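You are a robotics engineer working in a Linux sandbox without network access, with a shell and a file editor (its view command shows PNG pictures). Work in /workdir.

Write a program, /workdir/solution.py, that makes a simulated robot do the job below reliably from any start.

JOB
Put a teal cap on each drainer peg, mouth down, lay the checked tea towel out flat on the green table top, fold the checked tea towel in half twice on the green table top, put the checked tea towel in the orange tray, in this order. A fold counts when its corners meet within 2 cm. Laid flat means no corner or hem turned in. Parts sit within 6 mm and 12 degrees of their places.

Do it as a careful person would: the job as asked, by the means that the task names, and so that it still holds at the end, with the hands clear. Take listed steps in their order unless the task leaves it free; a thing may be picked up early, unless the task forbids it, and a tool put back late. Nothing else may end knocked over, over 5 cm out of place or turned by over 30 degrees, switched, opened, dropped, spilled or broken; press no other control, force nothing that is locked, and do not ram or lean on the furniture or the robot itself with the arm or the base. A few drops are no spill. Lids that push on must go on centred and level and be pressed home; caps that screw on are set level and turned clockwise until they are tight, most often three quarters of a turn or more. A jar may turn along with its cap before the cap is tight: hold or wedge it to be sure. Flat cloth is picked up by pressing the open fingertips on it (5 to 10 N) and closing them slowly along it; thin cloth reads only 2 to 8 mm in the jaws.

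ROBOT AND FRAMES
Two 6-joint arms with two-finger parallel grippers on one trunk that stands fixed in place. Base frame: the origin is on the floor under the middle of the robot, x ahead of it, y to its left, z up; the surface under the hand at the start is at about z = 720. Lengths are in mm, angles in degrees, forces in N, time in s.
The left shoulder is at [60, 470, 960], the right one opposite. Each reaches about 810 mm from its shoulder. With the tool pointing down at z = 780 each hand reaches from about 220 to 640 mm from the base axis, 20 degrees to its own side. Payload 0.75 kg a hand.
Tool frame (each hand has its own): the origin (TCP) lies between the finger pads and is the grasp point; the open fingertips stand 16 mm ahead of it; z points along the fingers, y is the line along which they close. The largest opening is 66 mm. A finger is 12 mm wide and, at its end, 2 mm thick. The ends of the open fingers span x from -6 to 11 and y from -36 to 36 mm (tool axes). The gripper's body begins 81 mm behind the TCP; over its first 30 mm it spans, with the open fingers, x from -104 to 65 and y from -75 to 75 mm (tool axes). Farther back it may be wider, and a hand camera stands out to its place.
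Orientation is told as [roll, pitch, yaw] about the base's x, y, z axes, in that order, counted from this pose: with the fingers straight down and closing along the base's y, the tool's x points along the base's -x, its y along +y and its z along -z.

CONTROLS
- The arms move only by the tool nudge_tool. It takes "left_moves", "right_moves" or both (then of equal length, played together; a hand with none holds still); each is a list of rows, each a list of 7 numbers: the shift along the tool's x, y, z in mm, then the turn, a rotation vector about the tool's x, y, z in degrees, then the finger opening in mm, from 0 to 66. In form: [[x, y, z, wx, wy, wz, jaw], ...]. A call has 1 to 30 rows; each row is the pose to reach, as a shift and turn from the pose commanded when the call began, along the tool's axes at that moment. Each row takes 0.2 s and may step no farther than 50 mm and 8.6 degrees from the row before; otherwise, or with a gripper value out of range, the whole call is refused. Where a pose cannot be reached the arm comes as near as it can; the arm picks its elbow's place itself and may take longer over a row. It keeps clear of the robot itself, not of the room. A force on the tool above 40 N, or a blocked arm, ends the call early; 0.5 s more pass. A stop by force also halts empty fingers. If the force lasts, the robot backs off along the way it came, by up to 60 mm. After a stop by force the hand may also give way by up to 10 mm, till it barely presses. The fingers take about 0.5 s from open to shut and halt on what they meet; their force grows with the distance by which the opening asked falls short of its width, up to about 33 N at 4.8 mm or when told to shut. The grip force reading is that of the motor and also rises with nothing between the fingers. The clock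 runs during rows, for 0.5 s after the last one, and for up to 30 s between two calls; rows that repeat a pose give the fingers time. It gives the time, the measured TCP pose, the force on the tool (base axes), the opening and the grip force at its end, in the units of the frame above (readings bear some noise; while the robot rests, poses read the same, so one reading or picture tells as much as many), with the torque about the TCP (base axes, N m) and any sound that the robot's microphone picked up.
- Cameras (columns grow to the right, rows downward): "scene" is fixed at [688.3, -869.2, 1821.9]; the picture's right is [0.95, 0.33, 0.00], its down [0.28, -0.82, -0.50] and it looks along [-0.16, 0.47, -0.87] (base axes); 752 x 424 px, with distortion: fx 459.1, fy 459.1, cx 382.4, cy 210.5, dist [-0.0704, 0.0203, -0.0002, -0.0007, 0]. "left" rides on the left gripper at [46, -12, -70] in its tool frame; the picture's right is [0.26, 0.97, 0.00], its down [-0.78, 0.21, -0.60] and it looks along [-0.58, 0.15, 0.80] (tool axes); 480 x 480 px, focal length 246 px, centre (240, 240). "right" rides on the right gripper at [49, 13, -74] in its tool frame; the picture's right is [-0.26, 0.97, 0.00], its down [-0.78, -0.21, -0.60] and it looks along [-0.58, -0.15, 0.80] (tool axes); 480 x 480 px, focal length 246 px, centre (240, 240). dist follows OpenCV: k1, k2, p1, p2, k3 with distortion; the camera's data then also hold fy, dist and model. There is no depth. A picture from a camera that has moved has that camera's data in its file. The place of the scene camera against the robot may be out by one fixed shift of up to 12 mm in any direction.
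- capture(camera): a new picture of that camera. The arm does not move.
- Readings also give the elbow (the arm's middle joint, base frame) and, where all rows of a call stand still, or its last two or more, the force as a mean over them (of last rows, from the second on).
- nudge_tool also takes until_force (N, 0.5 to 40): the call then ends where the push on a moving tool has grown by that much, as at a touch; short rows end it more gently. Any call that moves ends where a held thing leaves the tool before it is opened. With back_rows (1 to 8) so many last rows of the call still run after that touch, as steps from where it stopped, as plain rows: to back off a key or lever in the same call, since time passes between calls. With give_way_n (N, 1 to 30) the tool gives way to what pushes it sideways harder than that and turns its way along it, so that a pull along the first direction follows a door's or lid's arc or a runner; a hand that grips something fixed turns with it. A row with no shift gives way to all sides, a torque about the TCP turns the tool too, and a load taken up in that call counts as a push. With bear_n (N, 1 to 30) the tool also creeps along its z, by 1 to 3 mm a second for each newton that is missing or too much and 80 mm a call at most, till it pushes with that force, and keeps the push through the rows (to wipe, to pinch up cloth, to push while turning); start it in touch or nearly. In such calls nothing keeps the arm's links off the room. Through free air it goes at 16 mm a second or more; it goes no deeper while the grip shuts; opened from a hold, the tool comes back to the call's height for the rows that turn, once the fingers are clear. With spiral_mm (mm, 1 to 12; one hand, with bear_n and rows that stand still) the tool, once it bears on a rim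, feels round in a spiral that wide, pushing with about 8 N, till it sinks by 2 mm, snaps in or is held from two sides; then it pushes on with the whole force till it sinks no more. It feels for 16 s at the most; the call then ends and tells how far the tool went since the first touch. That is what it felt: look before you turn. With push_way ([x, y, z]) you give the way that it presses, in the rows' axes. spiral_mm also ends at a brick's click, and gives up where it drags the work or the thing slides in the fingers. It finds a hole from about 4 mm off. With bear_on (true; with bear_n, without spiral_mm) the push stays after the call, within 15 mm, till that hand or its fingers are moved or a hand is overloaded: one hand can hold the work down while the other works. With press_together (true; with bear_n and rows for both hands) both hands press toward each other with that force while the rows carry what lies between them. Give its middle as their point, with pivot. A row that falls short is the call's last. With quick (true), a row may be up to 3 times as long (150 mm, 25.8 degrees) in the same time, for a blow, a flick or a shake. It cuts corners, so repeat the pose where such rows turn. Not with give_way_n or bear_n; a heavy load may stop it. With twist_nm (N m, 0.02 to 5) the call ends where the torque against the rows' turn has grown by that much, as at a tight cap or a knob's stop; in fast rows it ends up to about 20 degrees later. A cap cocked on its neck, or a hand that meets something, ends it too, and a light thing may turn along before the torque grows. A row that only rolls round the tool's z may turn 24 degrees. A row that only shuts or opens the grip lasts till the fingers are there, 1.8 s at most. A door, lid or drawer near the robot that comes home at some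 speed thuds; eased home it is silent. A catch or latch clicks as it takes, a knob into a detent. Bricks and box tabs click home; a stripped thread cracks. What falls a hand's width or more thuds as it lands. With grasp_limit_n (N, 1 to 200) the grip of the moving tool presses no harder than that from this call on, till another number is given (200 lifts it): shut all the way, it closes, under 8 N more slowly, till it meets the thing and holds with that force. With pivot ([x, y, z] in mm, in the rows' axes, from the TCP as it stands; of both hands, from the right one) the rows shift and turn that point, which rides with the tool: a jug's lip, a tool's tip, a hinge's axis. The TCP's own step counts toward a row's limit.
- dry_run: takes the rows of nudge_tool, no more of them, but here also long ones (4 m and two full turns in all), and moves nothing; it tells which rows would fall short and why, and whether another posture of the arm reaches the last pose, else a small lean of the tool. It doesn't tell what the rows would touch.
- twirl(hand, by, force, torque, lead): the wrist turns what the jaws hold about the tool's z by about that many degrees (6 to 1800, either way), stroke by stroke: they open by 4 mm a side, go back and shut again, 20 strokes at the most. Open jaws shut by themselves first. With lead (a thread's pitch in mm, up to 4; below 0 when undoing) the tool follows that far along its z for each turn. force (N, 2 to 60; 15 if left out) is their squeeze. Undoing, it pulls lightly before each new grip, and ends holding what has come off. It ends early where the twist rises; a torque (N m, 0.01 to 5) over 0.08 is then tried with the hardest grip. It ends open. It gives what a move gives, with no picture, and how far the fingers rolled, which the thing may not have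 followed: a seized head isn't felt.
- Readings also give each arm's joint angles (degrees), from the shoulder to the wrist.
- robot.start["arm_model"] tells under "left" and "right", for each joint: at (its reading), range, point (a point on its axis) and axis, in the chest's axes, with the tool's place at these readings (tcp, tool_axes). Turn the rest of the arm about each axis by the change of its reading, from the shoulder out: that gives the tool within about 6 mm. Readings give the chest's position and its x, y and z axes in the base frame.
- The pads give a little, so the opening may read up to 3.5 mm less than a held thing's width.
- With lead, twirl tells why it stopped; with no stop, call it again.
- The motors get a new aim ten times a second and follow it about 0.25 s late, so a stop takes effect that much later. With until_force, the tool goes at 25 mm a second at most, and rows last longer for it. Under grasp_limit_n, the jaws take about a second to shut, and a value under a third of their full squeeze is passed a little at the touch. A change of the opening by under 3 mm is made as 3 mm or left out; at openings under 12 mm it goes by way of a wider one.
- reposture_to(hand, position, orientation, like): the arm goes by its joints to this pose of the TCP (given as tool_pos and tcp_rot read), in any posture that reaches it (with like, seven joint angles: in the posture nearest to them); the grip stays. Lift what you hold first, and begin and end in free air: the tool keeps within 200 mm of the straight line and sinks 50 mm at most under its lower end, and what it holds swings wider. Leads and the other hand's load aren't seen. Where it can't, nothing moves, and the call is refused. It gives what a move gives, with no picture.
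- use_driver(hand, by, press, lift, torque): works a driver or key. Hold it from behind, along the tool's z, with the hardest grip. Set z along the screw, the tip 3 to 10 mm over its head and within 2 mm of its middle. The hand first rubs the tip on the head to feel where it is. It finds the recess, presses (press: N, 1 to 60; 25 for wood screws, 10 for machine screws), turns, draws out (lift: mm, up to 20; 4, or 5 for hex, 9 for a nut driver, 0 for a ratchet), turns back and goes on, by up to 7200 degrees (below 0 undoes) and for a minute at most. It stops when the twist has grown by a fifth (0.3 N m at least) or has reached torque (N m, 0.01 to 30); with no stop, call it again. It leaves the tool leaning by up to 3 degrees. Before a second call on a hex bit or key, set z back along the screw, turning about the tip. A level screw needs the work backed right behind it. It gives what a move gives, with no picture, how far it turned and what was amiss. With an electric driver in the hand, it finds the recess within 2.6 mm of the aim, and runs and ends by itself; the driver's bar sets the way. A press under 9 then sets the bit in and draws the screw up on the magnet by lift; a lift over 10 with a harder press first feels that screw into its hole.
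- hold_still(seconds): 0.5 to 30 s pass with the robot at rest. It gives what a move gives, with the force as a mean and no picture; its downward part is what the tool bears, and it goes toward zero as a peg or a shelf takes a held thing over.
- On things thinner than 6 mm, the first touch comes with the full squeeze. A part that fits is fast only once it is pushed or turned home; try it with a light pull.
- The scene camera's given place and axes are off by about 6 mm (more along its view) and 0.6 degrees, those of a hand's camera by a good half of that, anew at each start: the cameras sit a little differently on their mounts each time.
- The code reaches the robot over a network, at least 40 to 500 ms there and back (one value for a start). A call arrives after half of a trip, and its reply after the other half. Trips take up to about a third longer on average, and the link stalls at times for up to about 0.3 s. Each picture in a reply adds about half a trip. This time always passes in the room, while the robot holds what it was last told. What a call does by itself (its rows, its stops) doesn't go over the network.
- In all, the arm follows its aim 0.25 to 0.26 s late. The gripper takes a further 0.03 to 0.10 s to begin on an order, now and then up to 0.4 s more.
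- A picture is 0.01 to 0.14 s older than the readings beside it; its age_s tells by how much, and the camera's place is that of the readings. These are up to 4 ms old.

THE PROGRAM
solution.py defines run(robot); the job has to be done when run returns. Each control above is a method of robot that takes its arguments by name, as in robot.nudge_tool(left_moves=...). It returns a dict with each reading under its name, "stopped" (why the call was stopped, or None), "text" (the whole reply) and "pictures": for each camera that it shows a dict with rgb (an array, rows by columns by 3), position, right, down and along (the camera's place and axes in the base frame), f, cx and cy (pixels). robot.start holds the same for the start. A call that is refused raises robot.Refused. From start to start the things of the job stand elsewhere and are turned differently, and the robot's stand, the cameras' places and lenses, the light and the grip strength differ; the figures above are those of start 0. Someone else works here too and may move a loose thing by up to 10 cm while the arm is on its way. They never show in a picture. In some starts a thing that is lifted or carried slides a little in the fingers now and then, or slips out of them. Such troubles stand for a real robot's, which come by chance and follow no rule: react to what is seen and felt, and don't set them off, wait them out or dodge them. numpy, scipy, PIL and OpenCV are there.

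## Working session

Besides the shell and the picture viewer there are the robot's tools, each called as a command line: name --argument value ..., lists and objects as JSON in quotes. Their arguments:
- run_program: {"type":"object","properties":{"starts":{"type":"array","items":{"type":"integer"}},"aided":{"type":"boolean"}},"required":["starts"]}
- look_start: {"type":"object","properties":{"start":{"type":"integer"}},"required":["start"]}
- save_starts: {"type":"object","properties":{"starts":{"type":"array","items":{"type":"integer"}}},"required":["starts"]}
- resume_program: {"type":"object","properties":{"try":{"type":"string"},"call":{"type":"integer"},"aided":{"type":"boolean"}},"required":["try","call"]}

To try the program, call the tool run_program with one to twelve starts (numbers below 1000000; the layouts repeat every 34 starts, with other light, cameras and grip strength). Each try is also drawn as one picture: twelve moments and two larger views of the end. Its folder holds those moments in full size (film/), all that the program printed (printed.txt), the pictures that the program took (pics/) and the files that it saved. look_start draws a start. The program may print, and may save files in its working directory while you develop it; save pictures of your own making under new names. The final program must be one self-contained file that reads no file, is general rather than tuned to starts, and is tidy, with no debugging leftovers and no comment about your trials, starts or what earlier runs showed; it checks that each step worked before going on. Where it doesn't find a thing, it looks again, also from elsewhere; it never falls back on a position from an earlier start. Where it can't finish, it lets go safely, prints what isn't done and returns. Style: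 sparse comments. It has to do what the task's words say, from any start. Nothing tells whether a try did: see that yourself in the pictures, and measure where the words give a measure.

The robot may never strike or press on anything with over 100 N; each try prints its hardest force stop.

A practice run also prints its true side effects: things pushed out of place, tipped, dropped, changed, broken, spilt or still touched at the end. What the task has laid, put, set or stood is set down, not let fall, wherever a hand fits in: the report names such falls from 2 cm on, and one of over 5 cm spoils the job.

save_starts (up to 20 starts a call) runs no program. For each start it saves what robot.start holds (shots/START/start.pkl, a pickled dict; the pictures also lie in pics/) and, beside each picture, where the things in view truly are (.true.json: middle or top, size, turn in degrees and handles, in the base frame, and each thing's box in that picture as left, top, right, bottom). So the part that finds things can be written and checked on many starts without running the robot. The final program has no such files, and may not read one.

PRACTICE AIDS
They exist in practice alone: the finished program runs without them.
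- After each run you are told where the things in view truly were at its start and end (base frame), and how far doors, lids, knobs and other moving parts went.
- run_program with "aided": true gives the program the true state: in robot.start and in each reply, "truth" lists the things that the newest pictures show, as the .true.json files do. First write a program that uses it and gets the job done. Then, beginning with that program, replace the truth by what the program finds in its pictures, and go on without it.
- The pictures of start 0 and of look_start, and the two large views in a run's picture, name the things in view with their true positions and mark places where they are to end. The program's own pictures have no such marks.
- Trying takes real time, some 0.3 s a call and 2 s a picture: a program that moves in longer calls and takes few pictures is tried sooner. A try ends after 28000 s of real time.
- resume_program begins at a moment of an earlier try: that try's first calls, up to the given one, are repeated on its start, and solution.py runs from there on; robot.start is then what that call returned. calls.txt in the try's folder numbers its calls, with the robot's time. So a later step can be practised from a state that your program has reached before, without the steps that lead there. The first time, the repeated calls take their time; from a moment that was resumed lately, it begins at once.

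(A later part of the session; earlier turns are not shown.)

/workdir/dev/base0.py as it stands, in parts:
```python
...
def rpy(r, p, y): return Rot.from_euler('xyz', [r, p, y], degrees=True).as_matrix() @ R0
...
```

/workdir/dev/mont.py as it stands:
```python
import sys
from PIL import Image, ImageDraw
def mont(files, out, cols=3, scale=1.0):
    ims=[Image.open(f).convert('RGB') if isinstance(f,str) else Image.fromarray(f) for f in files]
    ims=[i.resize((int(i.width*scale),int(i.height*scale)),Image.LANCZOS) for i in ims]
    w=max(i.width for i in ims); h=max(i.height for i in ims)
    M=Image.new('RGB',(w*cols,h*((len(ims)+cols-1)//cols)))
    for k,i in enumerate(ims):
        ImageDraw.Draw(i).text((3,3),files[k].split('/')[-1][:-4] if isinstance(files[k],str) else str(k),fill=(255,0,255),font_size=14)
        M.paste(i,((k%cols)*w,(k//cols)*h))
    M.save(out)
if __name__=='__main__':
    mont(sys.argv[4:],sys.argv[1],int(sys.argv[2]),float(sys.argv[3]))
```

run_program --starts '[1,2,5,7]' --aided true

```text
start 1: the program ran to its end; ended at 71 s after 44 calls; force stops 0; side effects: none; picture: runs/004_start1/film.png
truly, at the start (base frame, mm): teal bottle cap middle [285.0, -468.0, 734.0], turned -90.0 degrees; teal bottle cap middle [275.0, -409.0, 734.0], turned -40.0 degrees; teal bottle cap middle [285.0, -350.0, 734.0], turned 10.0 degrees; teal bottle cap middle [275.0, -291.0, 734.0], turned 60.0 degrees; teal bottle cap middle [285.0, -232.0, 734.0], turned 110.0 degrees; checked tea towel middle [418.0, 239.0, 720.0], its own corners [[165.0, 168.0, 673.0], [573.0, 13.0, 722.0], [690.0, 307.0, 721.0], [254.0, 462.0, 721.0]], 100% lying open; orange tray top [563.0, -350.0, 724.0], turned 0.0 degrees; cap drainer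 middle [370.0, -350.0, 746.0], turned 0.0 degrees; draining board middle [328.0, -350.0, 724.0], turned 0.0 degrees; orange tray middle [563.0, -350.0, 735.0], turned 0.0 degrees; folded yellow t-shirt middle [421.0, -638.0, 751.0], turned -89.0 degrees; folded yellow t-shirt middle [419.0, -635.0, 730.0], turned -91.0 degrees
truly, at the end (base frame, mm): teal bottle cap middle [285.0, -468.0, 734.0], turned -90.0 degrees; teal bottle cap middle [275.0, -409.0, 734.0], turned -40.0 degrees; teal bottle cap middle [285.0, -350.0, 734.0], turned 10.0 degrees; teal bottle cap middle [275.0, -291.0, 734.0], turned 60.0 degrees; teal bottle cap middle [285.0, -232.0, 734.0], turned 110.0 degrees; checked tea towel middle [418.0, 239.0, 720.0], its own corners [[165.0, 168.0, 673.0], [573.0, 13.0, 722.0], [690.0, 307.0, 721.0], [254.0, 462.0, 721.0]], 100% lying open; green table top top [498.0, -150.0, 720.0], turned -90.0 degrees; orange tray top [563.0, -350.0, 724.0], turned 0.0 degrees; cap drainer middle [370.0, -350.0, 746.0], turned 0.0 degrees; draining board middle [328.0, -350.0, 724.0], turned 0.0 degrees; orange tray middle [563.0, -350.0, 735.0], turned 0.0 degrees; folded yellow t-shirt middle [421.0, -638.0, 751.0], turned -89.0 degrees; folded yellow t-shirt middle [419.0, -635.0, 730.0], turned -91.0 degrees
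66.0 0.1 None t 10.4 [] 1.8
go right [ 288. -350.  834.] [0. 0. 0.] -> [290.1, -348.1, 833.0] [-0.4, -0.1, -0.1] F [5.4, 3.8, -2.4] w 66.0 0.1 None t 12.5 [] 1.8
go right [ 288. -350.  894.] [0. 0. 0.] -> [286.2, -350.6, 890.7] [-0.7, 0.4, -0.1] F [0.3, -0.4, -5.9] w 66.0 0.1 None t 14.5 [] 1.7
go right [ 388. -350.  894.] [ 0. 20.  0.] -> [386.8, -350.1, 893.7] [-0.3, 20.0, -0.2] F [-8.4, -2.4, -0.4] w 66.0 0.0 None t 17.0 [] 1.9
go right [ 208. -350.  874.] [  0. -20.   0.] -> [211.4, -350.8, 873.6] [-0.3, -20.5, -0.2] F [4.7, 3.1, 0.3] w 66.0 0.1 None t 20.1 [] 2.1
go right [ 328. -350.  894.] [ 0.  0. 45.] -> [325.8, -351.1, 894.3] [-0.1, 0.1, 44.9] F [-7.3, -1.7, -0.7] w 66.0 0.0 None t 23.4 [] 3.1
go right [ 328. -350.  894.] [ 0.  0. 90.] -> [326.2, -352.0, 894.2] [0.1, 0.4, 89.5] F [-7.1, -3.0, -0.5] w 66.0 0.1 None t 26.4 [] 2.4
go right [ 328. -350.  924.] [0. 0. 0.] -> [326.2, -352.1, 918.8] [-0.6, 0.6, 0.4] F [0.5, 0.1, -4.8] w 66.0 0.1 None t 30.3 [] 3.5
go right [ 328. -350.  894.] [  0.   0. -45.] -> [331.0, -350.0, 896.6] [0.4, -0.6, -44.9] F [1.4, 0.2, 2.9] w 66.0 0.0 None t 32.9 [] 2.1
go right [ 328. -350.  894.] [  0.   0. -90.] -> [329.8, -349.6, 895.8] [0.3, -0.1, -89.7] F [2.5, 0.8, 2.3] w 66.0 0.0 None t 36.0 [] 2.4
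go right [ 328. -230.  894.] [-20.   0.   0.] -> [328.8, -232.6, 893.7] [-20.6, -0.3, -0.7] F [-5.6, -6.1, -0.9] w 66.0 0.0 None t 40.5 [] 3.5
go right [ 328. -470.  894.] [20.  0.  0.] -> [326.2, -467.5, 895.0] [20.2, -0.3, 0.1] F [-2.3, 0.9, 1.0] w 66.0 0.2 None t 43.7 [] 2.2
go right [ 478. -350.  924.] [  0.   0. 150.] -> [476.6, -351.0, 924.1] [0.2, -0.2, 149.4] F [-9.0, -1.9, -0.1] w 66.0 0.1 None t 49.9 [] 4.2
go right [ 478. -350.  924.] [ 0.  0. 90.] -> [477.3, -350.7, 923.9] [0.3, 0.1, 90.4] F [-5.1, -1.2, -0.5] w 66.0 0.1 None t 53.3 [] 2.8
go right [ 328. -350.  924.] [0. 0. 0.] -> [330.9, -350.8, 923.2] [-0.2, 0.2, 0.1] F [7.2, 1.2, 0.2] w 66.0 0.0 None t 57.2 [] 3.0
go right [328. -70. 924.] [  0.   0. -70.] -> [357.9, -107.0, 917.7] [-1.1, -3.3, -73.6] F [-8.8, -33.8, -0.8] w 66.0 0.1 None t 60.6 [] 3.7
go right [448. -90. 924.] [   0.  -10. -120.] -> [365.6, -98.7, 917.8] [-2.1, -5.1, -81.5] F [-15.7, -32.4, -1.9] w 66.0 0.0 None t 62.3 [] 1.8
go right [ 288. -350.  984.] [0. 0. 0.] -> [396.8, -379.9, 938.1] [7.6, -3.0, 39.5] F [4.9, 2.3, -1.7] w 66.0 0.0 None t 67.5 [] 3.9
go right [ 288. -350.  894.] [0. 0. 0.] -> [397.5, -371.8, 856.2] [6.8, -3.8, 39.1] F [1.8, -0.5, 4.2] w 66.0 0.1 None t 69.9 [] 1.6

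start 2: the program ran to its end; ended at 56 s after 44 calls; force stops 0; side effects: none; picture: runs/004_start2/film.png
truly, at the start (base frame, mm): teal bottle cap middle [285.0, -468.0, 734.0], turned -90.0 degrees; teal bottle cap middle [275.0, -409.0, 734.0], turned -40.0 degrees; teal bottle cap middle [285.0, -350.0, 734.0], turned 10.0 degrees; teal bottle cap middle [275.0, -291.0, 734.0], turned 60.0 degrees; teal bottle cap middle [285.0, -232.0, 734.0], turned 110.0 degrees; checked tea towel middle [403.0, 267.0, 720.0], its own corners [[173.0, 186.0, 658.0], [566.0, 47.0, 722.0], [672.0, 346.0, 721.0], [231.0, 474.0, 698.0]], 100% lying open; green table top top [498.0, -150.0, 720.0], turned -90.0 degrees; orange tray top [563.0, -350.0, 724.0], turned 0.0 degrees; cap drainer middle [370.0, -350.0, 746.0], turned 0.0 degrees; draining board middle [328.0, -350.0, 724.0], turned 0.0 degrees; orange tray middle [563.0, -350.0, 735.0], turned 0.0 degrees; folded yellow t-shirt middle [421.0, -638.0, 751.0], turned -89.0 degrees; folded yellow t-shirt middle [419.0, -635.0, 730.0], turned -91.0 degrees
truly, at the end (base frame, mm): teal bottle cap middle [285.0, -468.0, 734.0], turned -90.0 degrees; teal bottle cap middle [275.0, -409.0, 734.0], turned -40.0 degrees; teal bottle cap middle [285.0, -350.0, 734.0], turned 10.0 degrees; teal bottle cap middle [275.0, -291.0, 734.0], turned 60.0 degrees; teal bottle cap middle [285.0, -232.0, 734.0], turned 110.0 degrees; checked tea towel middle [403.0, 267.0, 720.0], its own corners [[173.0, 186.0, 658.0], [566.0, 47.0, 722.0], [672.0, 346.0, 721.0], [231.0, 474.0, 698.0]], 100% lying open; green table top top [498.0, -150.0, 720.0], turned -90.0 degrees; orange tray top [563.0,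 -350.0, 724.0], turned 0.0 degrees; cap drainer middle [370.0, -350.0, 746.0], turned 0.0 degrees; orange tray middle [563.0, -350.0, 735.0], turned 0.0 degrees; draining board middle [328.0, -350.0, 724.0], turned 0.0 degrees; folded yellow t-shirt middle [421.0, -638.0, 751.0], turned -89.0 degrees; folded yellow t-shirt middle [419.0, -635.0, 730.0], turned -91.0 degrees
w 66.0 0.0 None t 7.6 [] 1.3
go right [ 288. -350.  834.] [0. 0. 0.] -> [290.3, -348.8, 833.9] [-0.1, 0.2, -0.1] F [5.7, 4.7, -3.9] w 66.0 0.0 None t 9.0 [] 1.2
go right [ 288. -350.  894.] [0. 0. 0.] -> [285.2, -351.7, 890.0] [-0.5, 0.8, -0.1] F [-1.3, 0.2, -5.9] w 66.0 0.0 None t 10.5 [] 1.2
go right [ 388. -350.  894.] [ 0. 20.  0.] -> [384.5, -347.6, 895.4] [-0.3, 20.1, 0.0] F [-8.3, -2.2, -0.1] w 66.0 0.2 None t 12.3 [] 1.8
go right [ 208. -350.  874.] [  0. -20.   0.] -> [211.9, -348.3, 875.4] [-0.2, -20.4, -0.3] F [5.6, 3.8, -0.2] w 66.0 0.1 None t 14.8 [] 2.3
go right [ 328. -350.  894.] [ 0.  0. 45.] -> [325.1, -348.6, 894.6] [0.1, -0.1, 44.9] F [-6.8, -2.3, -0.1] w 66.0 0.0 None t 17.4 [] 2.7
go right [ 328. -350.  894.] [ 0.  0. 90.] -> [325.9, -349.4, 894.3] [0.4, 0.0, 89.9] F [-6.4, -1.0, -0.1] w 66.0 0.0 None t 19.9 [] 2.5
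go right [ 328. -350.  924.] [0. 0. 0.] -> [325.4, -350.0, 918.6] [-0.2, 0.9, 0.7] F [-0.4, 0.1, -3.6] w 66.0 0.0 None t 23.1 [] 2.9
go right [ 328. -350.  894.] [  0.   0. -45.] -> [330.1, -348.4, 897.8] [0.5, -0.1, -44.8] F [0.9, -0.2, 3.5] w 66.0 0.0 None t 25.5 [] 2.5
go right [ 328. -350.  894.] [  0.   0. -90.] -> [329.9, -348.0, 896.1] [0.4, 0.4, -89.6] F [0.7, -0.4, 1.6] w 66.0 0.1 None t 28.0 [] 2.3
go right [ 328. -230.  894.] [-20.   0.   0.] -> [328.8, -232.5, 894.3] [-20.2, 0.0, -0.7] F [-6.3, -7.3, -0.6] w 66.0 0.0 None t 31.9 [] 3.3
go right [ 328. -470.  894.] [20.  0.  0.] -> [326.1, -467.5, 892.0] [20.6, 0.3, 0.2] F [-6.0, 1.3, 1.2] w 66.0 0.1 None t 34.5 [] 2.1
go right [ 478. -350.  924.] [  0.   0. 150.] -> [475.2, -351.6, 923.0] [0.2, -0.6, 149.4] F [-8.6, -2.2, -0.6] w 66.0 0.0 None t 40.0 [] 4.4
go right [ 478. -350.  924.] [ 0.  0. 90.] -> [477.2, -350.9, 923.1] [0.3, -0.2, 90.3] F [-6.7, -2.0, 0.2] w 66.0 0.1 None t 42.8 [] 2.4
go right [ 328. -350.  924.] [0. 0. 0.] -> [331.3, -350.5, 923.0] [0.1, 0.4, 0.3] F [8.3, 2.4, -0.4] w 66.0 0.0 None t 46.1 [] 2.6
go right [328. -70. 924.] [  0.   0. -70.] -> [329.8, -108.5, 922.5] [-0.3, -0.8, -61.7] F [-6.2, -10.6, -1.5] w 66.0 0.1 None t 48.6 [] 3.2
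go right [448. -90. 924.] [   0.  -10. -120.] -> [330.3, -108.1, 922.4] [-0.3, -0.8, -62.6] F [-5.6, -10.2, -1.3] w 66.0 0.0 None t 49.5 [] 1.0
go right [ 288. -350.  984.] [0. 0. 0.] -> [464.3, -379.5, 929.4] [9.1, -4.7, 57.2] F [-9.5, -0.6, -2.0] w 66.0 0.1 None t 54.1 [] 4.1
go right [ 288. -350.  894.] [0. 0. 0.] -> [462.9, -367.1, 845.9] [8.4, -5.1, 56.9] F [1.3, 0.3, 3.1] w 66.0 0.1 None t 55.8 [] 1.5

start 5: the program ran to its end; ended at 82 s after 44 calls; force stops 0; side effects: none; picture: runs/004_start5/film.png
truly, at the start (base frame, mm): teal bottle cap middle [335.0, -518.0, 734.0], turned -90.0 degrees; teal bottle cap middle [325.0, -459.0, 734.0], turned -40.0 degrees; teal bottle cap middle [335.0, -400.0, 734.0], turned 10.0 degrees; teal bottle cap middle [325.0, -341.0, 734.0], turned 60.0 degrees; teal bottle cap middle [335.0, -282.0, 734.0], turned 110.0 degrees; checked tea towel middle [502.0, 169.0, 721.0], its own corners [[249.0, 29.0, 721.0], [710.0, -9.0, 722.0], [748.0, 305.0, 721.0], [286.0, 343.0, 721.0]], 100% lying open; green table top top [548.0, -200.0, 720.0], turned -90.0 degrees; orange tray top [613.0, -400.0, 724.0], turned 0.0 degrees; cap drainer middle [420.0, -400.0, 746.0], turned 0.0 degrees; draining board middle [378.0, -400.0, 724.0], turned 0.0 degrees; folded yellow t-shirt middle [471.0, -688.0, 751.0], turned -89.0 degrees; folded yellow t-shirt middle [469.0, -685.0, 730.0], turned -91.0 degrees; orange tray middle [613.0, -400.0, 735.0], turned 0.0 degrees
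truly, at the end (base frame, mm): teal bottle cap middle [335.0, -518.0, 734.0], turned -90.0 degrees; teal bottle cap middle [325.0, -459.0, 734.0], turned -40.0 degrees; teal bottle cap middle [335.0, -400.0, 734.0], turned 10.0 degrees; teal bottle cap middle [325.0, -341.0, 734.0], turned 60.0 degrees; teal bottle cap middle [335.0, -282.0, 734.0], turned 110.0 degrees; checked tea towel middle [502.0, 169.0, 721.0], its own corners [[249.0, 29.0, 721.0], [710.0, -9.0, 722.0], [748.0, 305.0, 721.0], [286.0, 343.0, 721.0]], 100% lying open; green table top top [548.0, -200.0, 720.0], turned -90.0 degrees; orange tray top [613.0, -400.0, 724.0], turned 0.0 degrees; draining board middle [378.0, -400.0, 724.0], turned 0.0 degrees; cap drainer middle [420.0, -400.0, 746.0], turned 0.0 degrees; orange tray middle [613.0, -400.0, 735.0], turned 0.0 degrees; folded yellow t-shirt middle [471.0, -688.0, 751.0], turned -89.0 degrees; folded yellow t-shirt middle [469.0, -685.0, 730.0], turned -91.0 degrees
.0 0.1 None t 12.6 [] 2.2
go right [ 338. -400.  834.] [0. 0. 0.] -> [339.3, -400.4, 832.2] [-0.4, 0.1, -0.1] F [6.5, 2.6, -3.7] w 66.0 0.1 None t 15.2 [] 2.0
go right [ 338. -400.  894.] [0. 0. 0.] -> [334.0, -401.6, 889.8] [-0.6, 0.7, -0.1] F [0.0, 0.9, -5.8] w 66.0 0.0 None t 17.7 [] 2.1
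go right [ 438. -400.  894.] [ 0. 20.  0.] -> [436.0, -399.1, 894.1] [-0.6, 20.0, -0.2] F [-10.5, -1.0, -0.7] w 66.0 0.2 None t 20.6 [] 2.2
go right [ 258. -400.  874.] [  0. -20.   0.] -> [260.6, -400.9, 875.2] [-0.3, -20.5, 0.1] F [5.4, 0.2, -0.4] w 66.0 0.0 None t 24.2 [] 2.7
go right [ 378. -400.  894.] [ 0.  0. 45.] -> [375.5, -399.7, 894.1] [-0.2, 0.4, 45.0] F [-6.8, -1.0, -0.8] w 66.0 0.1 None t 27.9 [] 3.1
go right [ 378. -400.  894.] [ 0.  0. 90.] -> [377.4, -401.1, 894.3] [0.0, 0.5, 89.7] F [-3.0, -0.4, -1.3] w 66.0 0.0 None t 31.4 [] 3.1
go right [ 378. -400.  924.] [0. 0. 0.] -> [375.9, -400.8, 919.4] [-0.5, 1.1, 0.4] F [-1.9, -0.5, -3.6] w 66.0 0.1 None t 35.8 [] 3.5
go right [ 378. -400.  894.] [  0.   0. -45.] -> [380.3, -400.2, 896.8] [0.3, -0.5, -44.4] F [3.2, 1.1, 2.7] w 66.0 0.0 None t 38.6 [] 2.7
go right [ 378. -400.  894.] [  0.   0. -90.] -> [379.9, -400.3, 896.4] [0.5, -0.2, -89.6] F [0.6, 0.0, 1.7] w 66.0 0.0 None t 42.1 [] 2.5
go right [ 378. -280.  894.] [-20.   0.   0.] -> [377.5, -284.0, 893.1] [-20.5, 0.0, -0.4] F [-6.9, -5.0, 0.4] w 66.0 0.0 None t 47.0 [] 3.8
go right [ 378. -520.  894.] [20.  0.  0.] -> [376.3, -518.0, 893.7] [20.2, 0.2, 0.0] F [-5.7, 4.1, -0.2] w 66.0 0.1 None t 50.8 [] 2.7
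go right [ 528. -400.  924.] [  0.   0. 150.] -> [526.2, -402.4, 922.8] [0.4, -0.3, 149.3] F [-10.8, -1.6, -1.6] w 66.0 0.0 None t 57.3 [] 4.6
go right [ 528. -400.  924.] [ 0.  0. 90.] -> [527.6, -402.1, 923.2] [0.5, 0.2, 90.4] F [-8.0, -1.7, -1.0] w 66.0 0.2 None t 61.2 [] 2.7
go right [ 378. -400.  924.] [0. 0. 0.] -> [380.5, -401.9, 922.8] [-0.3, 0.5, 0.2] F [8.1, 0.9, 0.1] w 66.0 0.1 None t 65.6 [] 3.1
go right [ 378. -120.  924.] [  0.   0. -70.] -> [377.2, -123.9, 920.3] [-0.3, -1.0, -69.4] F [-7.0, -7.7, -1.2] w 66.0 0.0 None t 69.2 [] 3.8
go right [ 498. -140.  924.] [   0.  -10. -120.] -> [499.3, -140.5, 910.5] [-0.1, -11.5, -119.6] F [12.0, 9.3, -0.7] w 66.0 0.1 None t 72.9 [] 2.8
go right [ 338. -400.  984.] [0. 0. 0.] -> [340.4, -399.8, 983.5] [-0.4, 0.2, 0.0] F [8.1, 1.2, 2.4] w 66.0 0.0 None t 78.7 [] 4.2
go right [ 338. -400.  894.] [0. 0. 0.] -> [340.9, -400.2, 897.8] [-0.2, -0.7, 0.2] F [1.6, 0.1, 2.5] w 66.0 0.1 None t 81.4 [] 1.5

start 7: the program ran to its end; ended at 67 s after 44 calls; force stops 0; side effects: none; picture: runs/004_start7/film.png
truly, at the start (base frame, mm): teal bottle cap middle [285.0, -468.0, 734.0], turned -90.0 degrees; teal bottle cap middle [275.0, -409.0, 734.0], turned -40.0 degrees; teal bottle cap middle [285.0, -350.0, 734.0], turned 10.0 degrees; teal bottle cap middle [275.0, -291.0, 734.0], turned 60.0 degrees; teal bottle cap middle [285.0, -232.0, 734.0], turned 110.0 degrees; checked tea towel middle [381.0, 223.0, 718.0], its own corners [[182.0, 94.0, 650.0], [579.0, 36.0, 722.0], [630.0, 348.0, 721.0], [179.0, 406.0, 704.0]], 98% lying open; green table top top [498.0, -150.0, 720.0], turned -90.0 degrees; orange tray top [563.0, -350.0, 724.0], turned 0.0 degrees; cap drainer middle [370.0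, -350.0, 746.0], turned 0.0 degrees; draining board middle [328.0, -350.0, 724.0], turned 0.0 degrees; folded yellow t-shirt middle [421.0, -638.0, 751.0], turned -89.0 degrees; orange tray middle [563.0, -350.0, 735.0], turned 0.0 degrees; folded yellow t-shirt middle [419.0, -635.0, 730.0], turned -91.0 degrees
truly, at the end (base frame, mm): teal bottle cap middle [285.0, -468.0, 734.0], turned -90.0 degrees; teal bottle cap middle [275.0, -409.0, 734.0], turned -40.0 degrees; teal bottle cap middle [285.0, -350.0, 734.0], turned 10.0 degrees; teal bottle cap middle [275.0, -291.0, 734.0], turned 60.0 degrees; teal bottle cap middle [285.0, -232.0, 734.0], turned 110.0 degrees; checked tea towel middle [381.0, 223.0, 718.0], its own corners [[182.0, 94.0, 650.0], [579.0, 36.0, 722.0], [630.0, 348.0, 721.0], [179.0, 406.0, 704.0]], 98% lying open; green table top top [498.0, -150.0, 720.0], turned -90.0 degrees; orange tray top [563.0, -350.0, 724.0], turned 0.0 degrees; cap drainer middle [370.0, -350.0, 746.0], turned 0.0 degrees; orange tray middle [563.0, -350.0, 735.0], turned 0.0 degrees; draining board middle [328.0, -350.0, 724.0], turned 0.0 degrees; folded yellow t-shirt middle [421.0, -638.0, 751.0], turned -89.0 degrees; folded yellow t-shirt middle [419.0, -635.0, 730.0], turned -91.0 degrees
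 66.0 0.0 None t 9.9 [] 1.5
go right [ 288. -350.  834.] [0. 0. 0.] -> [288.9, -349.3, 833.6] [-0.3, -0.1, 0.1] F [6.3, 4.4, -2.8] w 66.0 0.3 None t 12.0 [] 2.2
go right [ 288. -350.  894.] [0. 0. 0.] -> [283.5, -352.7, 889.2] [-0.7, 0.5, 0.2] F [-0.8, 0.5, -5.5] w 66.0 0.0 None t 13.9 [] 1.5
go right [ 388. -350.  894.] [ 0. 20.  0.] -> [386.3, -349.9, 894.1] [-0.2, 20.1, -0.1] F [-9.6, -3.3, -0.3] w 66.0 0.1 None t 16.2 [] 1.9
go right [ 208. -350.  874.] [  0. -20.   0.] -> [213.5, -349.3, 876.1] [-0.2, -20.4, -0.3] F [5.0, 3.7, 0.0] w 66.0 0.1 None t 19.1 [] 2.5
go right [ 328. -350.  894.] [ 0.  0. 45.] -> [324.8, -351.2, 893.2] [-0.1, 0.2, 45.0] F [-6.7, -1.5, -1.7] w 66.0 0.0 None t 22.2 [] 2.4
go right [ 328. -350.  894.] [ 0.  0. 90.] -> [325.9, -350.8, 893.7] [0.2, 0.1, 89.8] F [-2.8, 0.5, -0.2] w 66.0 0.0 None t 25.1 [] 2.7
go right [ 328. -350.  924.] [0. 0. 0.] -> [325.2, -350.9, 919.4] [-0.4, 0.9, 0.6] F [-2.1, 0.0, -5.4] w 66.0 0.0 None t 28.9 [] 3.0
go right [ 328. -350.  894.] [  0.   0. -45.] -> [330.8, -349.2, 896.8] [0.3, -0.3, -44.7] F [0.3, -0.3, 1.1] w 66.0 0.1 None t 31.4 [] 2.0
go right [ 328. -350.  894.] [  0.   0. -90.] -> [329.8, -349.6, 896.1] [0.3, 0.0, -89.8] F [-1.2, -1.7, 0.7] w 66.0 0.0 None t 34.4 [] 2.3
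go right [ 328. -230.  894.] [-20.   0.   0.] -> [328.8, -233.6, 893.8] [-20.3, -0.2, -0.7] F [-5.2, -7.0, -0.1] w 66.0 0.0 None t 38.7 [] 3.1
go right [ 328. -470.  894.] [20.  0.  0.] -> [325.4, -467.1, 893.6] [20.2, -0.2, 0.1] F [-5.2, 1.0, 0.3] w 66.0 0.1 None t 41.8 [] 2.4
go right [ 478. -350.  924.] [  0.   0. 150.] -> [475.2, -353.0, 923.5] [0.3, -0.3, 149.2] F [-9.4, -2.7, -1.0] w 66.0 0.1 None t 47.7 [] 5.1
go right [ 478. -350.  924.] [ 0.  0. 90.] -> [477.1, -352.1, 923.5] [0.4, 0.1, 90.2] F [-4.1, -1.0, 0.3] w 66.0 0.0 None t 51.0 [] 2.4
go right [ 328. -350.  924.] [0. 0. 0.] -> [331.4, -350.9, 924.4] [-0.2, 0.4, 0.0] F [7.2, 2.2, -0.2] w 66.0 0.1 None t 54.8 [] 2.9
go right [328. -70. 924.] [  0.   0. -70.] -> [328.9, -107.0, 921.3] [-0.3, -0.9, -61.3] F [-6.2, -9.1, -2.4] w 66.0 0.1 None t 57.5 [] 2.7
go right [448. -90. 924.] [   0.  -10. -120.] -> [329.3, -106.9, 921.3] [-0.3, -1.0, -61.7] F [-5.1, -8.0, -0.5] w 66.0 0.1 None t 58.8 [] 1.1
go right [ 288. -350.  984.] [0. 0. 0.] -> [466.8, -382.4, 929.3] [8.8, -4.7, 57.5] F [-10.5, -0.6, -2.1] w 66.0 0.2 None t 64.0 [] 3.6
go right [ 288. -350.  894.] [0. 0. 0.] -> [464.0, -371.2, 844.8] [8.3, -5.3, 57.1] F [2.3, 0.1, 3.7] w 66.0 0.0 None t 66.2 [] 1.4
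```

```bash
cd /workdir; ls runs; cut -c1-170 runs/*_start1/printed.txt
```

```text
003_start0
004_start1
004_start2
004_start5
004_start7
go right [ 288. -350.  894.] [0. 0. 0.] -> [290.5, -350.2, 893.0] [-0.4, 0.1, 0.1] F [6.3, 2.5, -1.1] w 66.0 0.0 None t 2.1 [] 2.1
go right [ 288. -350.  834.] [0. 0. 0.] -> [291.0, -349.0, 835.4] [-0.1, -0.6, 0.3] F [0.5, 0.1, 3.6] w 66.0 0.0 None t 4.1 [] 1.6
go right [ 348. -350.  834.] [0. 0. 0.] -> [346.0, -349.5, 834.4] [-0.4, -0.1, 0.2] F [-6.5, -2.0, 0.9] w 66.0 0.1 None t 6.2 [] 1.4
go right [ 288. -350.  834.] [0. 0. 0.] -> [290.5, -350.1, 833.5] [-0.4, -0.1, 0.0] F [6.5, 2.3, -3.4] w 66.0 0.0 None t 8.3 [] 1.3
go right [ 288. -290.  834.] [0. 0. 0.] -> [287.3, -293.6, 832.8] [-0.4, -0.3, 0.0] F [-4.0, -4.5, 0.3] w 66.0 0.1 None t 10.4 [] 1.8
go right [ 288. -350.  834.] [0. 0. 0.] -> [290.1, -348.1, 833.0] [-0.4, -0.1, -0.1] F [5.4, 3.8, -2.4] w 66.0 0.1 None t 12.5 [] 1.8
go right [ 288. -350.  894.] [0. 0. 0.] -> [286.2, -350.6, 890.7] [-0.7, 0.4, -0.1] F [0.3, -0.4, -5.9] w 66.0 0.1 None t 14.5 [] 1.7
go right [ 388. -350.  894.] [ 0. 20.  0.] -> [386.8, -350.1, 893.7] [-0.3, 20.0, -0.2] F [-8.4, -2.4, -0.4] w 66.0 0.0 None t 17.0 [] 1.9
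go right [ 208. -350.  874.] [  0. -20.   0.] -> [211.4, -350.8, 873.6] [-0.3, -20.5, -0.2] F [4.7, 3.1, 0.3] w 66.0 0.1 None t 20.1 [] 2.1
go right [ 328. -350.  894.] [ 0.  0. 45.] -> [325.8, -351.1, 894.3] [-0.1, 0.1, 44.9] F [-7.3, -1.7, -0.7] w 66.0 0.0 None t 23.4 [] 3.1
go right [ 328. -350.  894.] [ 0.  0. 90.] -> [326.2, -352.0, 894.2] [0.1, 0.4, 89.5] F [-7.1, -3.0, -0.5] w 66.0 0.1 None t 26.4 [] 2.4
go right [ 328. -350.  924.] [0. 0. 0.] -> [326.2, -352.1, 918.8] [-0.6, 0.6, 0.4] F [0.5, 0.1, -4.8] w 66.0 0.1 None t 30.3 [] 3.5
go right [ 328. -350.  894.] [  0.   0. -45.] -> [331.0, -350.0, 896.6] [0.4, -0.6, -44.9] F [1.4, 0.2, 2.9] w 66.0 0.0 None t 32.9 [] 2.1
go right [ 328. -350.  894.] [  0.   0. -90.] -> [329.8, -349.6, 895.8] [0.3, -0.1, -89.7] F [2.5, 0.8, 2.3] w 66.0 0.0 None t 36.0 [] 2.4
go right [ 328. -230.  894.] [-20.   0.   0.] -> [328.8, -232.6, 893.7] [-20.6, -0.3, -0.7] F [-5.6, -6.1, -0.9] w 66.0 0.0 None t 40.5 [] 3.5
go right [ 328. -470.  894.] [20.  0.  0.] -> [326.2, -467.5, 895.0] [20.2, -0.3, 0.1] F [-2.3, 0.9, 1.0] w 66.0 0.2 None t 43.7 [] 2.2
go right [ 478. -350.  924.] [  0.   0. 150.] -> [476.6, -351.0, 924.1] [0.2, -0.2, 149.4] F [-9.0, -1.9, -0.1] w 66.0 0.1 None t 49.9 [] 4.2
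go right [ 478. -350.  924.] [ 0.  0. 90.] -> [477.3, -350.7, 923.9] [0.3, 0.1, 90.4] F [-5.1, -1.2, -0.5] w 66.0 0.1 None t 53.3 [] 2.8
go right [ 328. -350.  924.] [0. 0. 0.] -> [330.9, -350.8, 923.2] [-0.2, 0.2, 0.1] F [7.2, 1.2, 0.2] w 66.0 0.0 None t 57.2 [] 3.0
go right [328. -70. 924.] [  0.   0. -70.] -> [357.9, -107.0, 917.7] [-1.1, -3.3, -73.6] F [-8.8, -33.8, -0.8] w 66.0 0.1 None t 60.6 [] 3.7
go right [448. -90. 924.] [   0.  -10. -120.] -> [365.6, -98.7, 917.8] [-2.1, -5.1, -81.5] F [-15.7, -32.4, -1.9] w 66.0 0.0 None t 62.3 [] 1.8
go right [ 288. -350.  984.] [0. 0. 0.] -> [396.8, -379.9, 938.1] [7.6, -3.0, 39.5] F [4.9, 2.3, -1.7] w 66.0 0.0 None t 67.5 [] 3.9
go right [ 288. -350.  894.] [0. 0. 0.] -> [397.5, -371.8, 856.2] [6.8, -3.8, 39.1] F [1.8, -0.5, 4.2] w 66.0 0.1 None t 69.9 [] 1.6
```

```bash
cd /workdir
cat > dev/calib_study.py <<'EOF'
import pickle, glob, json, sys, cv2, numpy as np
from scipy.optimize import least_squares
from scipy.spatial.transform import Rotation as Rot
from scipy.ndimage import map_coordinates
sys.path.insert(0,'dev'); from base0 import rpy
from mont import mont
np.set_printoptions(precision=1, suppress=True, linewidth=200)
def proj(P,pos,R,f=245.7):
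    q=(P-pos)@R; return q[:,:2]/q[:,2:]*f+239.5, q[:,2]
def rect(c,sx,sy,z,n=25):
    C=np.array([[-1,-1],[1,-1],[1,1],[-1,1]])*[sx/2,sy/2]+c[:2]
    P=[];T=[]
    for i in range(4):
        a,b=C[i],C[(i+1)%4]
        for t in np.linspace(.03,.97,n): P.append([*(a+t*(b-a)),z]); T.append([*((b-a)/np.linalg.norm(b-a)),0])
    return np.array(P),np.array(T)
def fit(pic,T):
    rgb=pic['rgb']; pos=pic['position']; R=np.c_[pic['right'],pic['down'],pic['along']]
    im=cv2.GaussianBlur(rgb.astype(np.float32),(0,0),1)
    r,g,b=im[...,0],im[...,1],im[...,2]
    teal=(g>1.5*r)&(b>0.8*g)&(g>40)
    n,lab,st,cen=cv2.connectedComponentsWithStats(teal.astype(np.uint8))
    cen=np.array([cen[i] for i in range(1,n) if st[i,4]>100 and st[i,0]>0 and st[i,1]>0 and st[i,0]+st[i,2]<480 and st[i,4]/(st[i,2]*st[i,3])>.68])
    caps=np.array([t['centre'] for t in T if 'teal' in t['name']])+[0,0,.5]
    D={t['name']:t for t in T if 'centre' in t}
    bc=np.array(D['draining board']['centre'])
    P1,T1=rect(bc,170,300,728); P2,T2=rect(bc+[170,200,0],580,1180,720,80)
    P=np.r_[P1,P2];Tn=np.r_[T1,-T2]
    def pose(x): return pos+x[:3], Rot.from_rotvec(x[3:],degrees=True).as_matrix()@R
    x=np.zeros(6)
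    if len(cen)<2: return None
    G=(g-r)/(g+r+10)
    for it,k in enumerate([0,0,0,14,10,6,4,3,3]):
        uv,_=proj(caps,*pose(x)); d=np.linalg.norm(uv[:,None]-cen[None],axis=2); j=d.argmin(0); ok=d.min(0)<(40 if k==0 else 10)
        E=np.zeros((0,3));tg=np.zeros((0,2));N=np.zeros((0,2))
        if k:
            uv,z=proj(P,*pose(x)); u2,_=proj(P+Tn,*pose(x)); t=u2-uv; t/=np.linalg.norm(t,axis=1)[:,None]; N=np.c_[-t[:,1],t[:,0]]
            s=np.arange(-k,k+.1,.25); S=uv[:,None]+s[None,:,None]*N[:,None]
            v=map_coordinates(G,[S[...,1],S[...,0]],order=1,cval=np.nan); br=map_coordinates(im.max(2),[S[...,1],S[...,0]],order=1)
            gr=np.abs(v[:,4:]-v[:,:-4]); good=(z>20)&np.isfinite(gr).all(1)&(np.nanmax(v,1)>.15)&(np.nanmin(v,1)<0)
            gr=np.nan_to_num(gr); i=gr.argmax(1); good&=gr.max(1)>.04
            tg=(uv+s[i+2][:,None]*N)[good];E=P[good];N=N[good]
        def res(x):
            return np.r_[3*(proj(caps[j[ok]],*pose(x))[0]-cen[ok]).ravel(),((proj(E,*pose(x))[0]-tg)*N).sum(1),x[:3]/10,x[3:]/3]
        o=least_squares(res,x,loss='soft_l1' if k!=3 else 'cauchy',f_scale=1.); x=o.x
    out=rgb.copy()
    uv,z=proj(np.r_[P,caps],*pose(x))
    for u in uv[z>20]: cv2.circle(out,tuple(np.round(u).astype(int).tolist()),1,(255,0,255),-1)
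    return pose(x),x,np.median(np.abs(o.fun)),len(E),ok.sum(),out
if __name__=='__main__':
  ALL={}
  for f in sorted(glob.glob('runs/004_*/data.pkl')):
    data=pickle.load(open(f,'rb')); T=data[0]['truth']; print(f); outs=[];ALL[f]=[]
    for k,q in enumerate(data[:19]):
        pic=q['pictures']['right']; r=fit(pic,T)
        if r is None: continue
        (p,R),x,e,n,nc,out=r; outs.append(out)
        tcp=np.array(q['right_tool_pos']); Rt=rpy(*q['right_tcp_rot']); dR=Rot.from_rotvec(x[3:],degrees=True).as_matrix()
        true=p+dR@(tcp-pic['position'])
        if 'start1' in f or 'start5' in f: print(k,tcp,np.array(q['right_tcp_rot']),'dtcp',true-tcp,'drot',x[3:],'tool',Rt.T@x[3:],'e %.2f'%e,n,nc)
        ALL[f].append(dict(k=k,q=np.array(q['right_joint angles']),tcp=tcp,Rt=Rt,cam=(p,R),rep=(pic['position'],np.c_[pic['right'],pic['down'],pic['along']]),e=e,n=n,nc=nc,dt=true-tcp,dr=x[3:],cmd=q.get('cmd')))
    if 'start1' in f: mont(outs[:16],'v/a.png',4,.75)
  pickle.dump(ALL,open('dev/calib.pkl','wb'))
EOF
python3 dev/calib_study.py 2>&1 | grep -v Warn
```

```text
  gr=np.abs(v[:,4:]-v[:,:-4]); good=(z>20)&np.isfinite(gr).all(1)&(np.nanmax(v,1)>.15)&(np.nanmin(v,1)<0)
runs/004_start1/data.pkl
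1 [ 290.5 -350.2  893. ] [-0.4  0.1  0.1] dtcp [-5.  -2.6 -4.8] drot [-2.8 -5.6 -0.5] tool [ 2.8 -5.6  0.6] e 0.36 79 5
2 [ 291.  -349.   835.4] [-0.1 -0.6  0.3] dtcp [ 17.4  -0.7 -12.3] drot [-2.3  6.9  0.4] tool [ 2.3  6.9 -0.5] e 0.26 44 4
4 [ 290.5 -350.1  833.5] [-0.4 -0.1  0. ] dtcp [ 0.3  0.5 -5.6] drot [-2.9 -3.   0.2] tool [ 2.9 -3.  -0.2] e 0.28 70 4
5 [ 287.3 -293.6  832.8] [-0.4 -0.3  0. ] dtcp [-0.1  1.1 -4.8] drot [-2.2 -3.5  0.1] tool [ 2.2 -3.5 -0.1] e 0.46 87 5
6 [ 290.1 -348.1  833. ] [-0.4 -0.1 -0.1] dtcp [ 0.3  0.6 -5.8] drot [-3.  -3.   0.2] tool [ 3.  -3.  -0.2] e 0.31 69 4
7 [ 286.2 -350.6  890.7] [-0.7  0.4 -0.1] dtcp [-4.4 -2.2 -5. ] drot [-3.  -5.6 -0.5] tool [ 2.9 -5.6  0.6] e 0.33 82 5
8 [ 386.8 -350.1  893.7] [-0.3 20.  -0.2] dtcp [-3.7 -3.5 -5.3] drot [-5.2 -3.2 -0.7] tool [ 4.7 -3.2  2.4] e 0.29 115 3
9 [ 211.4 -350.8  873.6] [ -0.3 -20.5  -0.2] dtcp [ 6.1  7.  -2. ] drot [-0.  -3.9  0.2] tool [-0.1 -3.9 -0.2] e 0.29 79 5
10 [ 325.8 -351.1  894.3] [-0.1  0.1 44.9] dtcp [ 1.1 -2.7 -4.6] drot [-2.8 -3.5 -0.7] tool [ 4.5 -0.5  0.7] e 0.24 132 3
11 [ 326.2 -352.   894.2] [ 0.1  0.4 89.5] dtcp [ 3.6 -1.7 -5.4] drot [-2.3 -3.2 -0.3] tool [3.2 2.2 0.3] e 0.37 140 4
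12 [ 331.  -350.   896.6] [  0.4  -0.6 -44.9] dtcp [-1.8  0.9 -6.1] drot [-3.8 -3.2 -0.8] tool [ 0.4 -4.9  0.7] e 0.31 111 3
13 [ 329.8 -349.6  895.8] [  0.3  -0.1 -89.7] dtcp [ 5.5  4.  -5.6] drot [-3.8 -0.6 -0.8] tool [-0.6 -3.8  0.8] e 0.50 97 4
15 [ 326.2 -467.5  895. ] [20.2 -0.3  0.1] dtcp [ -9.3  -2.9 -10. ] drot [-4.   0.2 -0.6] tool [ 4.  -0.   0.6] e 0.26 115 3
16 [ 476.6 -351.   924.1] [  0.2  -0.2 149.4] dtcp [ 1.7 -0.5 -6.4] drot [-2.8 -1.7 -1.7] tool [-1.6  2.8  1.7] e 0.25 127 4
18 [ 357.9 -107.   917.7] [ -1.1  -3.3 -73.6] dtcp [-2.9  4.2 -4.2] drot [-2.6 -4.2 -1.7] tool [-3.2 -3.6  2. ] e 0.24 132 4
runs/004_start2/data.pkl
runs/004_start5/data.pkl
0 [ 349.7 -475.1 1048.9] [ 0.   1.1 -0.3] dtcp [-0.8 11.8  1.6] drot [-0.7 -1.  -1.2] tool [ 0.7 -1.   1.2] e 0.27 145 5
1 [ 341.3 -400.7  897.7] [-0.1 -0.4  0.2] dtcp [-7.9  1.9  1.1] drot [ 0.8 -3.5 -1.4] tool [-0.8 -3.5  1.4] e 0.27 84 5
2 [ 342.9 -400.2  837.9] [-0.1 -0.4  0.2] dtcp [-0.5  0.4  2. ] drot [ 1.  -1.1 -1.5] tool [-1.  -1.1  1.5] e 0.33 75 5
3 [ 396.  -399.9  834.1] [-0.3  0.4  0. ] dtcp [-3.  -1.4  1.1] drot [ 1.5 -2.6 -1.4] tool [-1.5 -2.6  1.4] e 0.71 61 2
4 [ 340.5 -400.9  832.5] [-0.3  0.1  0. ] dtcp [-0.1  1.4  2. ] drot [ 0.8 -1.  -1.5] tool [-0.8 -1.   1.5] e 0.25 64 5
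5 [ 337.2 -343.9  833.6] [-0.4 -0.1  0. ] dtcp [-0.5  2.1  1.6] drot [ 0.8 -0.9 -1.6] tool [-0.8 -0.9  1.6] e 0.24 75 5
6 [ 339.3 -400.4  832.2] [-0.4  0.1 -0.1] dtcp [0.1 1.2 1.9] drot [ 0.8 -1.  -1.5] tool [-0.8 -1.   1.5] e 0.26 64 5
7 [ 334.  -401.6  889.8] [-0.6  0.7 -0.1] dtcp [-6.8  1.2  1.6] drot [ 1.  -3.2 -1.4] tool [-1.  -3.1  1.4] e 0.32 85 5
8 [ 436.  -399.1  894.1] [-0.6 20.  -0.2] dtcp [-1.3  1.9  1.4] drot [ 0.3 -1.2 -1.5] tool [-0.8 -1.1  1.3] e 0.25 121 4
9 [ 260.6 -400.9  875.2] [ -0.3 -20.5   0.1] dtcp [-2.7  3.3  1.1] drot [ 1.2 -0.9 -1.8] tool [-0.5 -0.9  2.1] e 0.29 56 5
10 [ 375.5 -399.7  894.1] [-0.2  0.4 45. ] dtcp [-1.4  1.3  1.5] drot [ 1.  -0.7 -1.6] tool [-0.2 -1.2  1.6] e 0.25 117 3
11 [ 377.4 -401.1  894.3] [ 0.   0.5 89.7] dtcp [-0.1  0.1 -0.1] drot [ 1.2  0.1 -1.2] tool [-0.1 -1.2  1.2] e 0.27 164 3
12 [ 380.3 -400.2  896.8] [  0.3  -0.5 -44.4] dtcp [-1.   3.6 -1.2] drot [-0.4 -1.1 -1.1] tool [-0.5 -1.   1.1] e 0.32 91 2
13 [ 379.9 -400.3  896.4] [  0.5  -0.2 -89.6] dtcp [4.2 3.4 0.1] drot [-0.5  0.6 -1.6] tool [ 0.6 -0.5  1.6] e 0.45 89 4
14 [ 377.5 -284.   893.1] [-20.5   0.   -0.4] dtcp [-9.2  2.8  2.2] drot [ 0.9 -3.6 -1.2] tool [-0.9 -2.9  2.4] e 0.28 72 5
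15 [ 376.3 -518.   893.7] [20.2  0.2  0. ] dtcp [-1.3  0.1  0.7] drot [ 0.4 -1.1 -1.6] tool [-0.4 -1.6  1.1] e 0.28 106 3
16 [ 526.2 -402.4  922.8] [  0.4  -0.3 149.3] dtcp [-2.8 -2.2 -1. ] drot [ 0.8  0.5 -1.4] tool [ 0.4 -0.9  1.4] e 0.26 115 3
17 [ 527.6 -402.1  923.2] [ 0.5  0.2 90.4] dtcp [ 2.1 -0.3  4.3] drot [ 0.9  0.1 -1.3] tool [-0.1 -0.9  1.2] e 0.23 129 3
18 [ 377.2 -123.9  920.3] [ -0.3  -1.  -69.4] dtcp [-3.2 -0.9  4.8] drot [ 0.5 -0.4 -1.3] tool [-0.5  0.3  1.3] e 0.25 138 5
runs/004_start7/data.pkl
```

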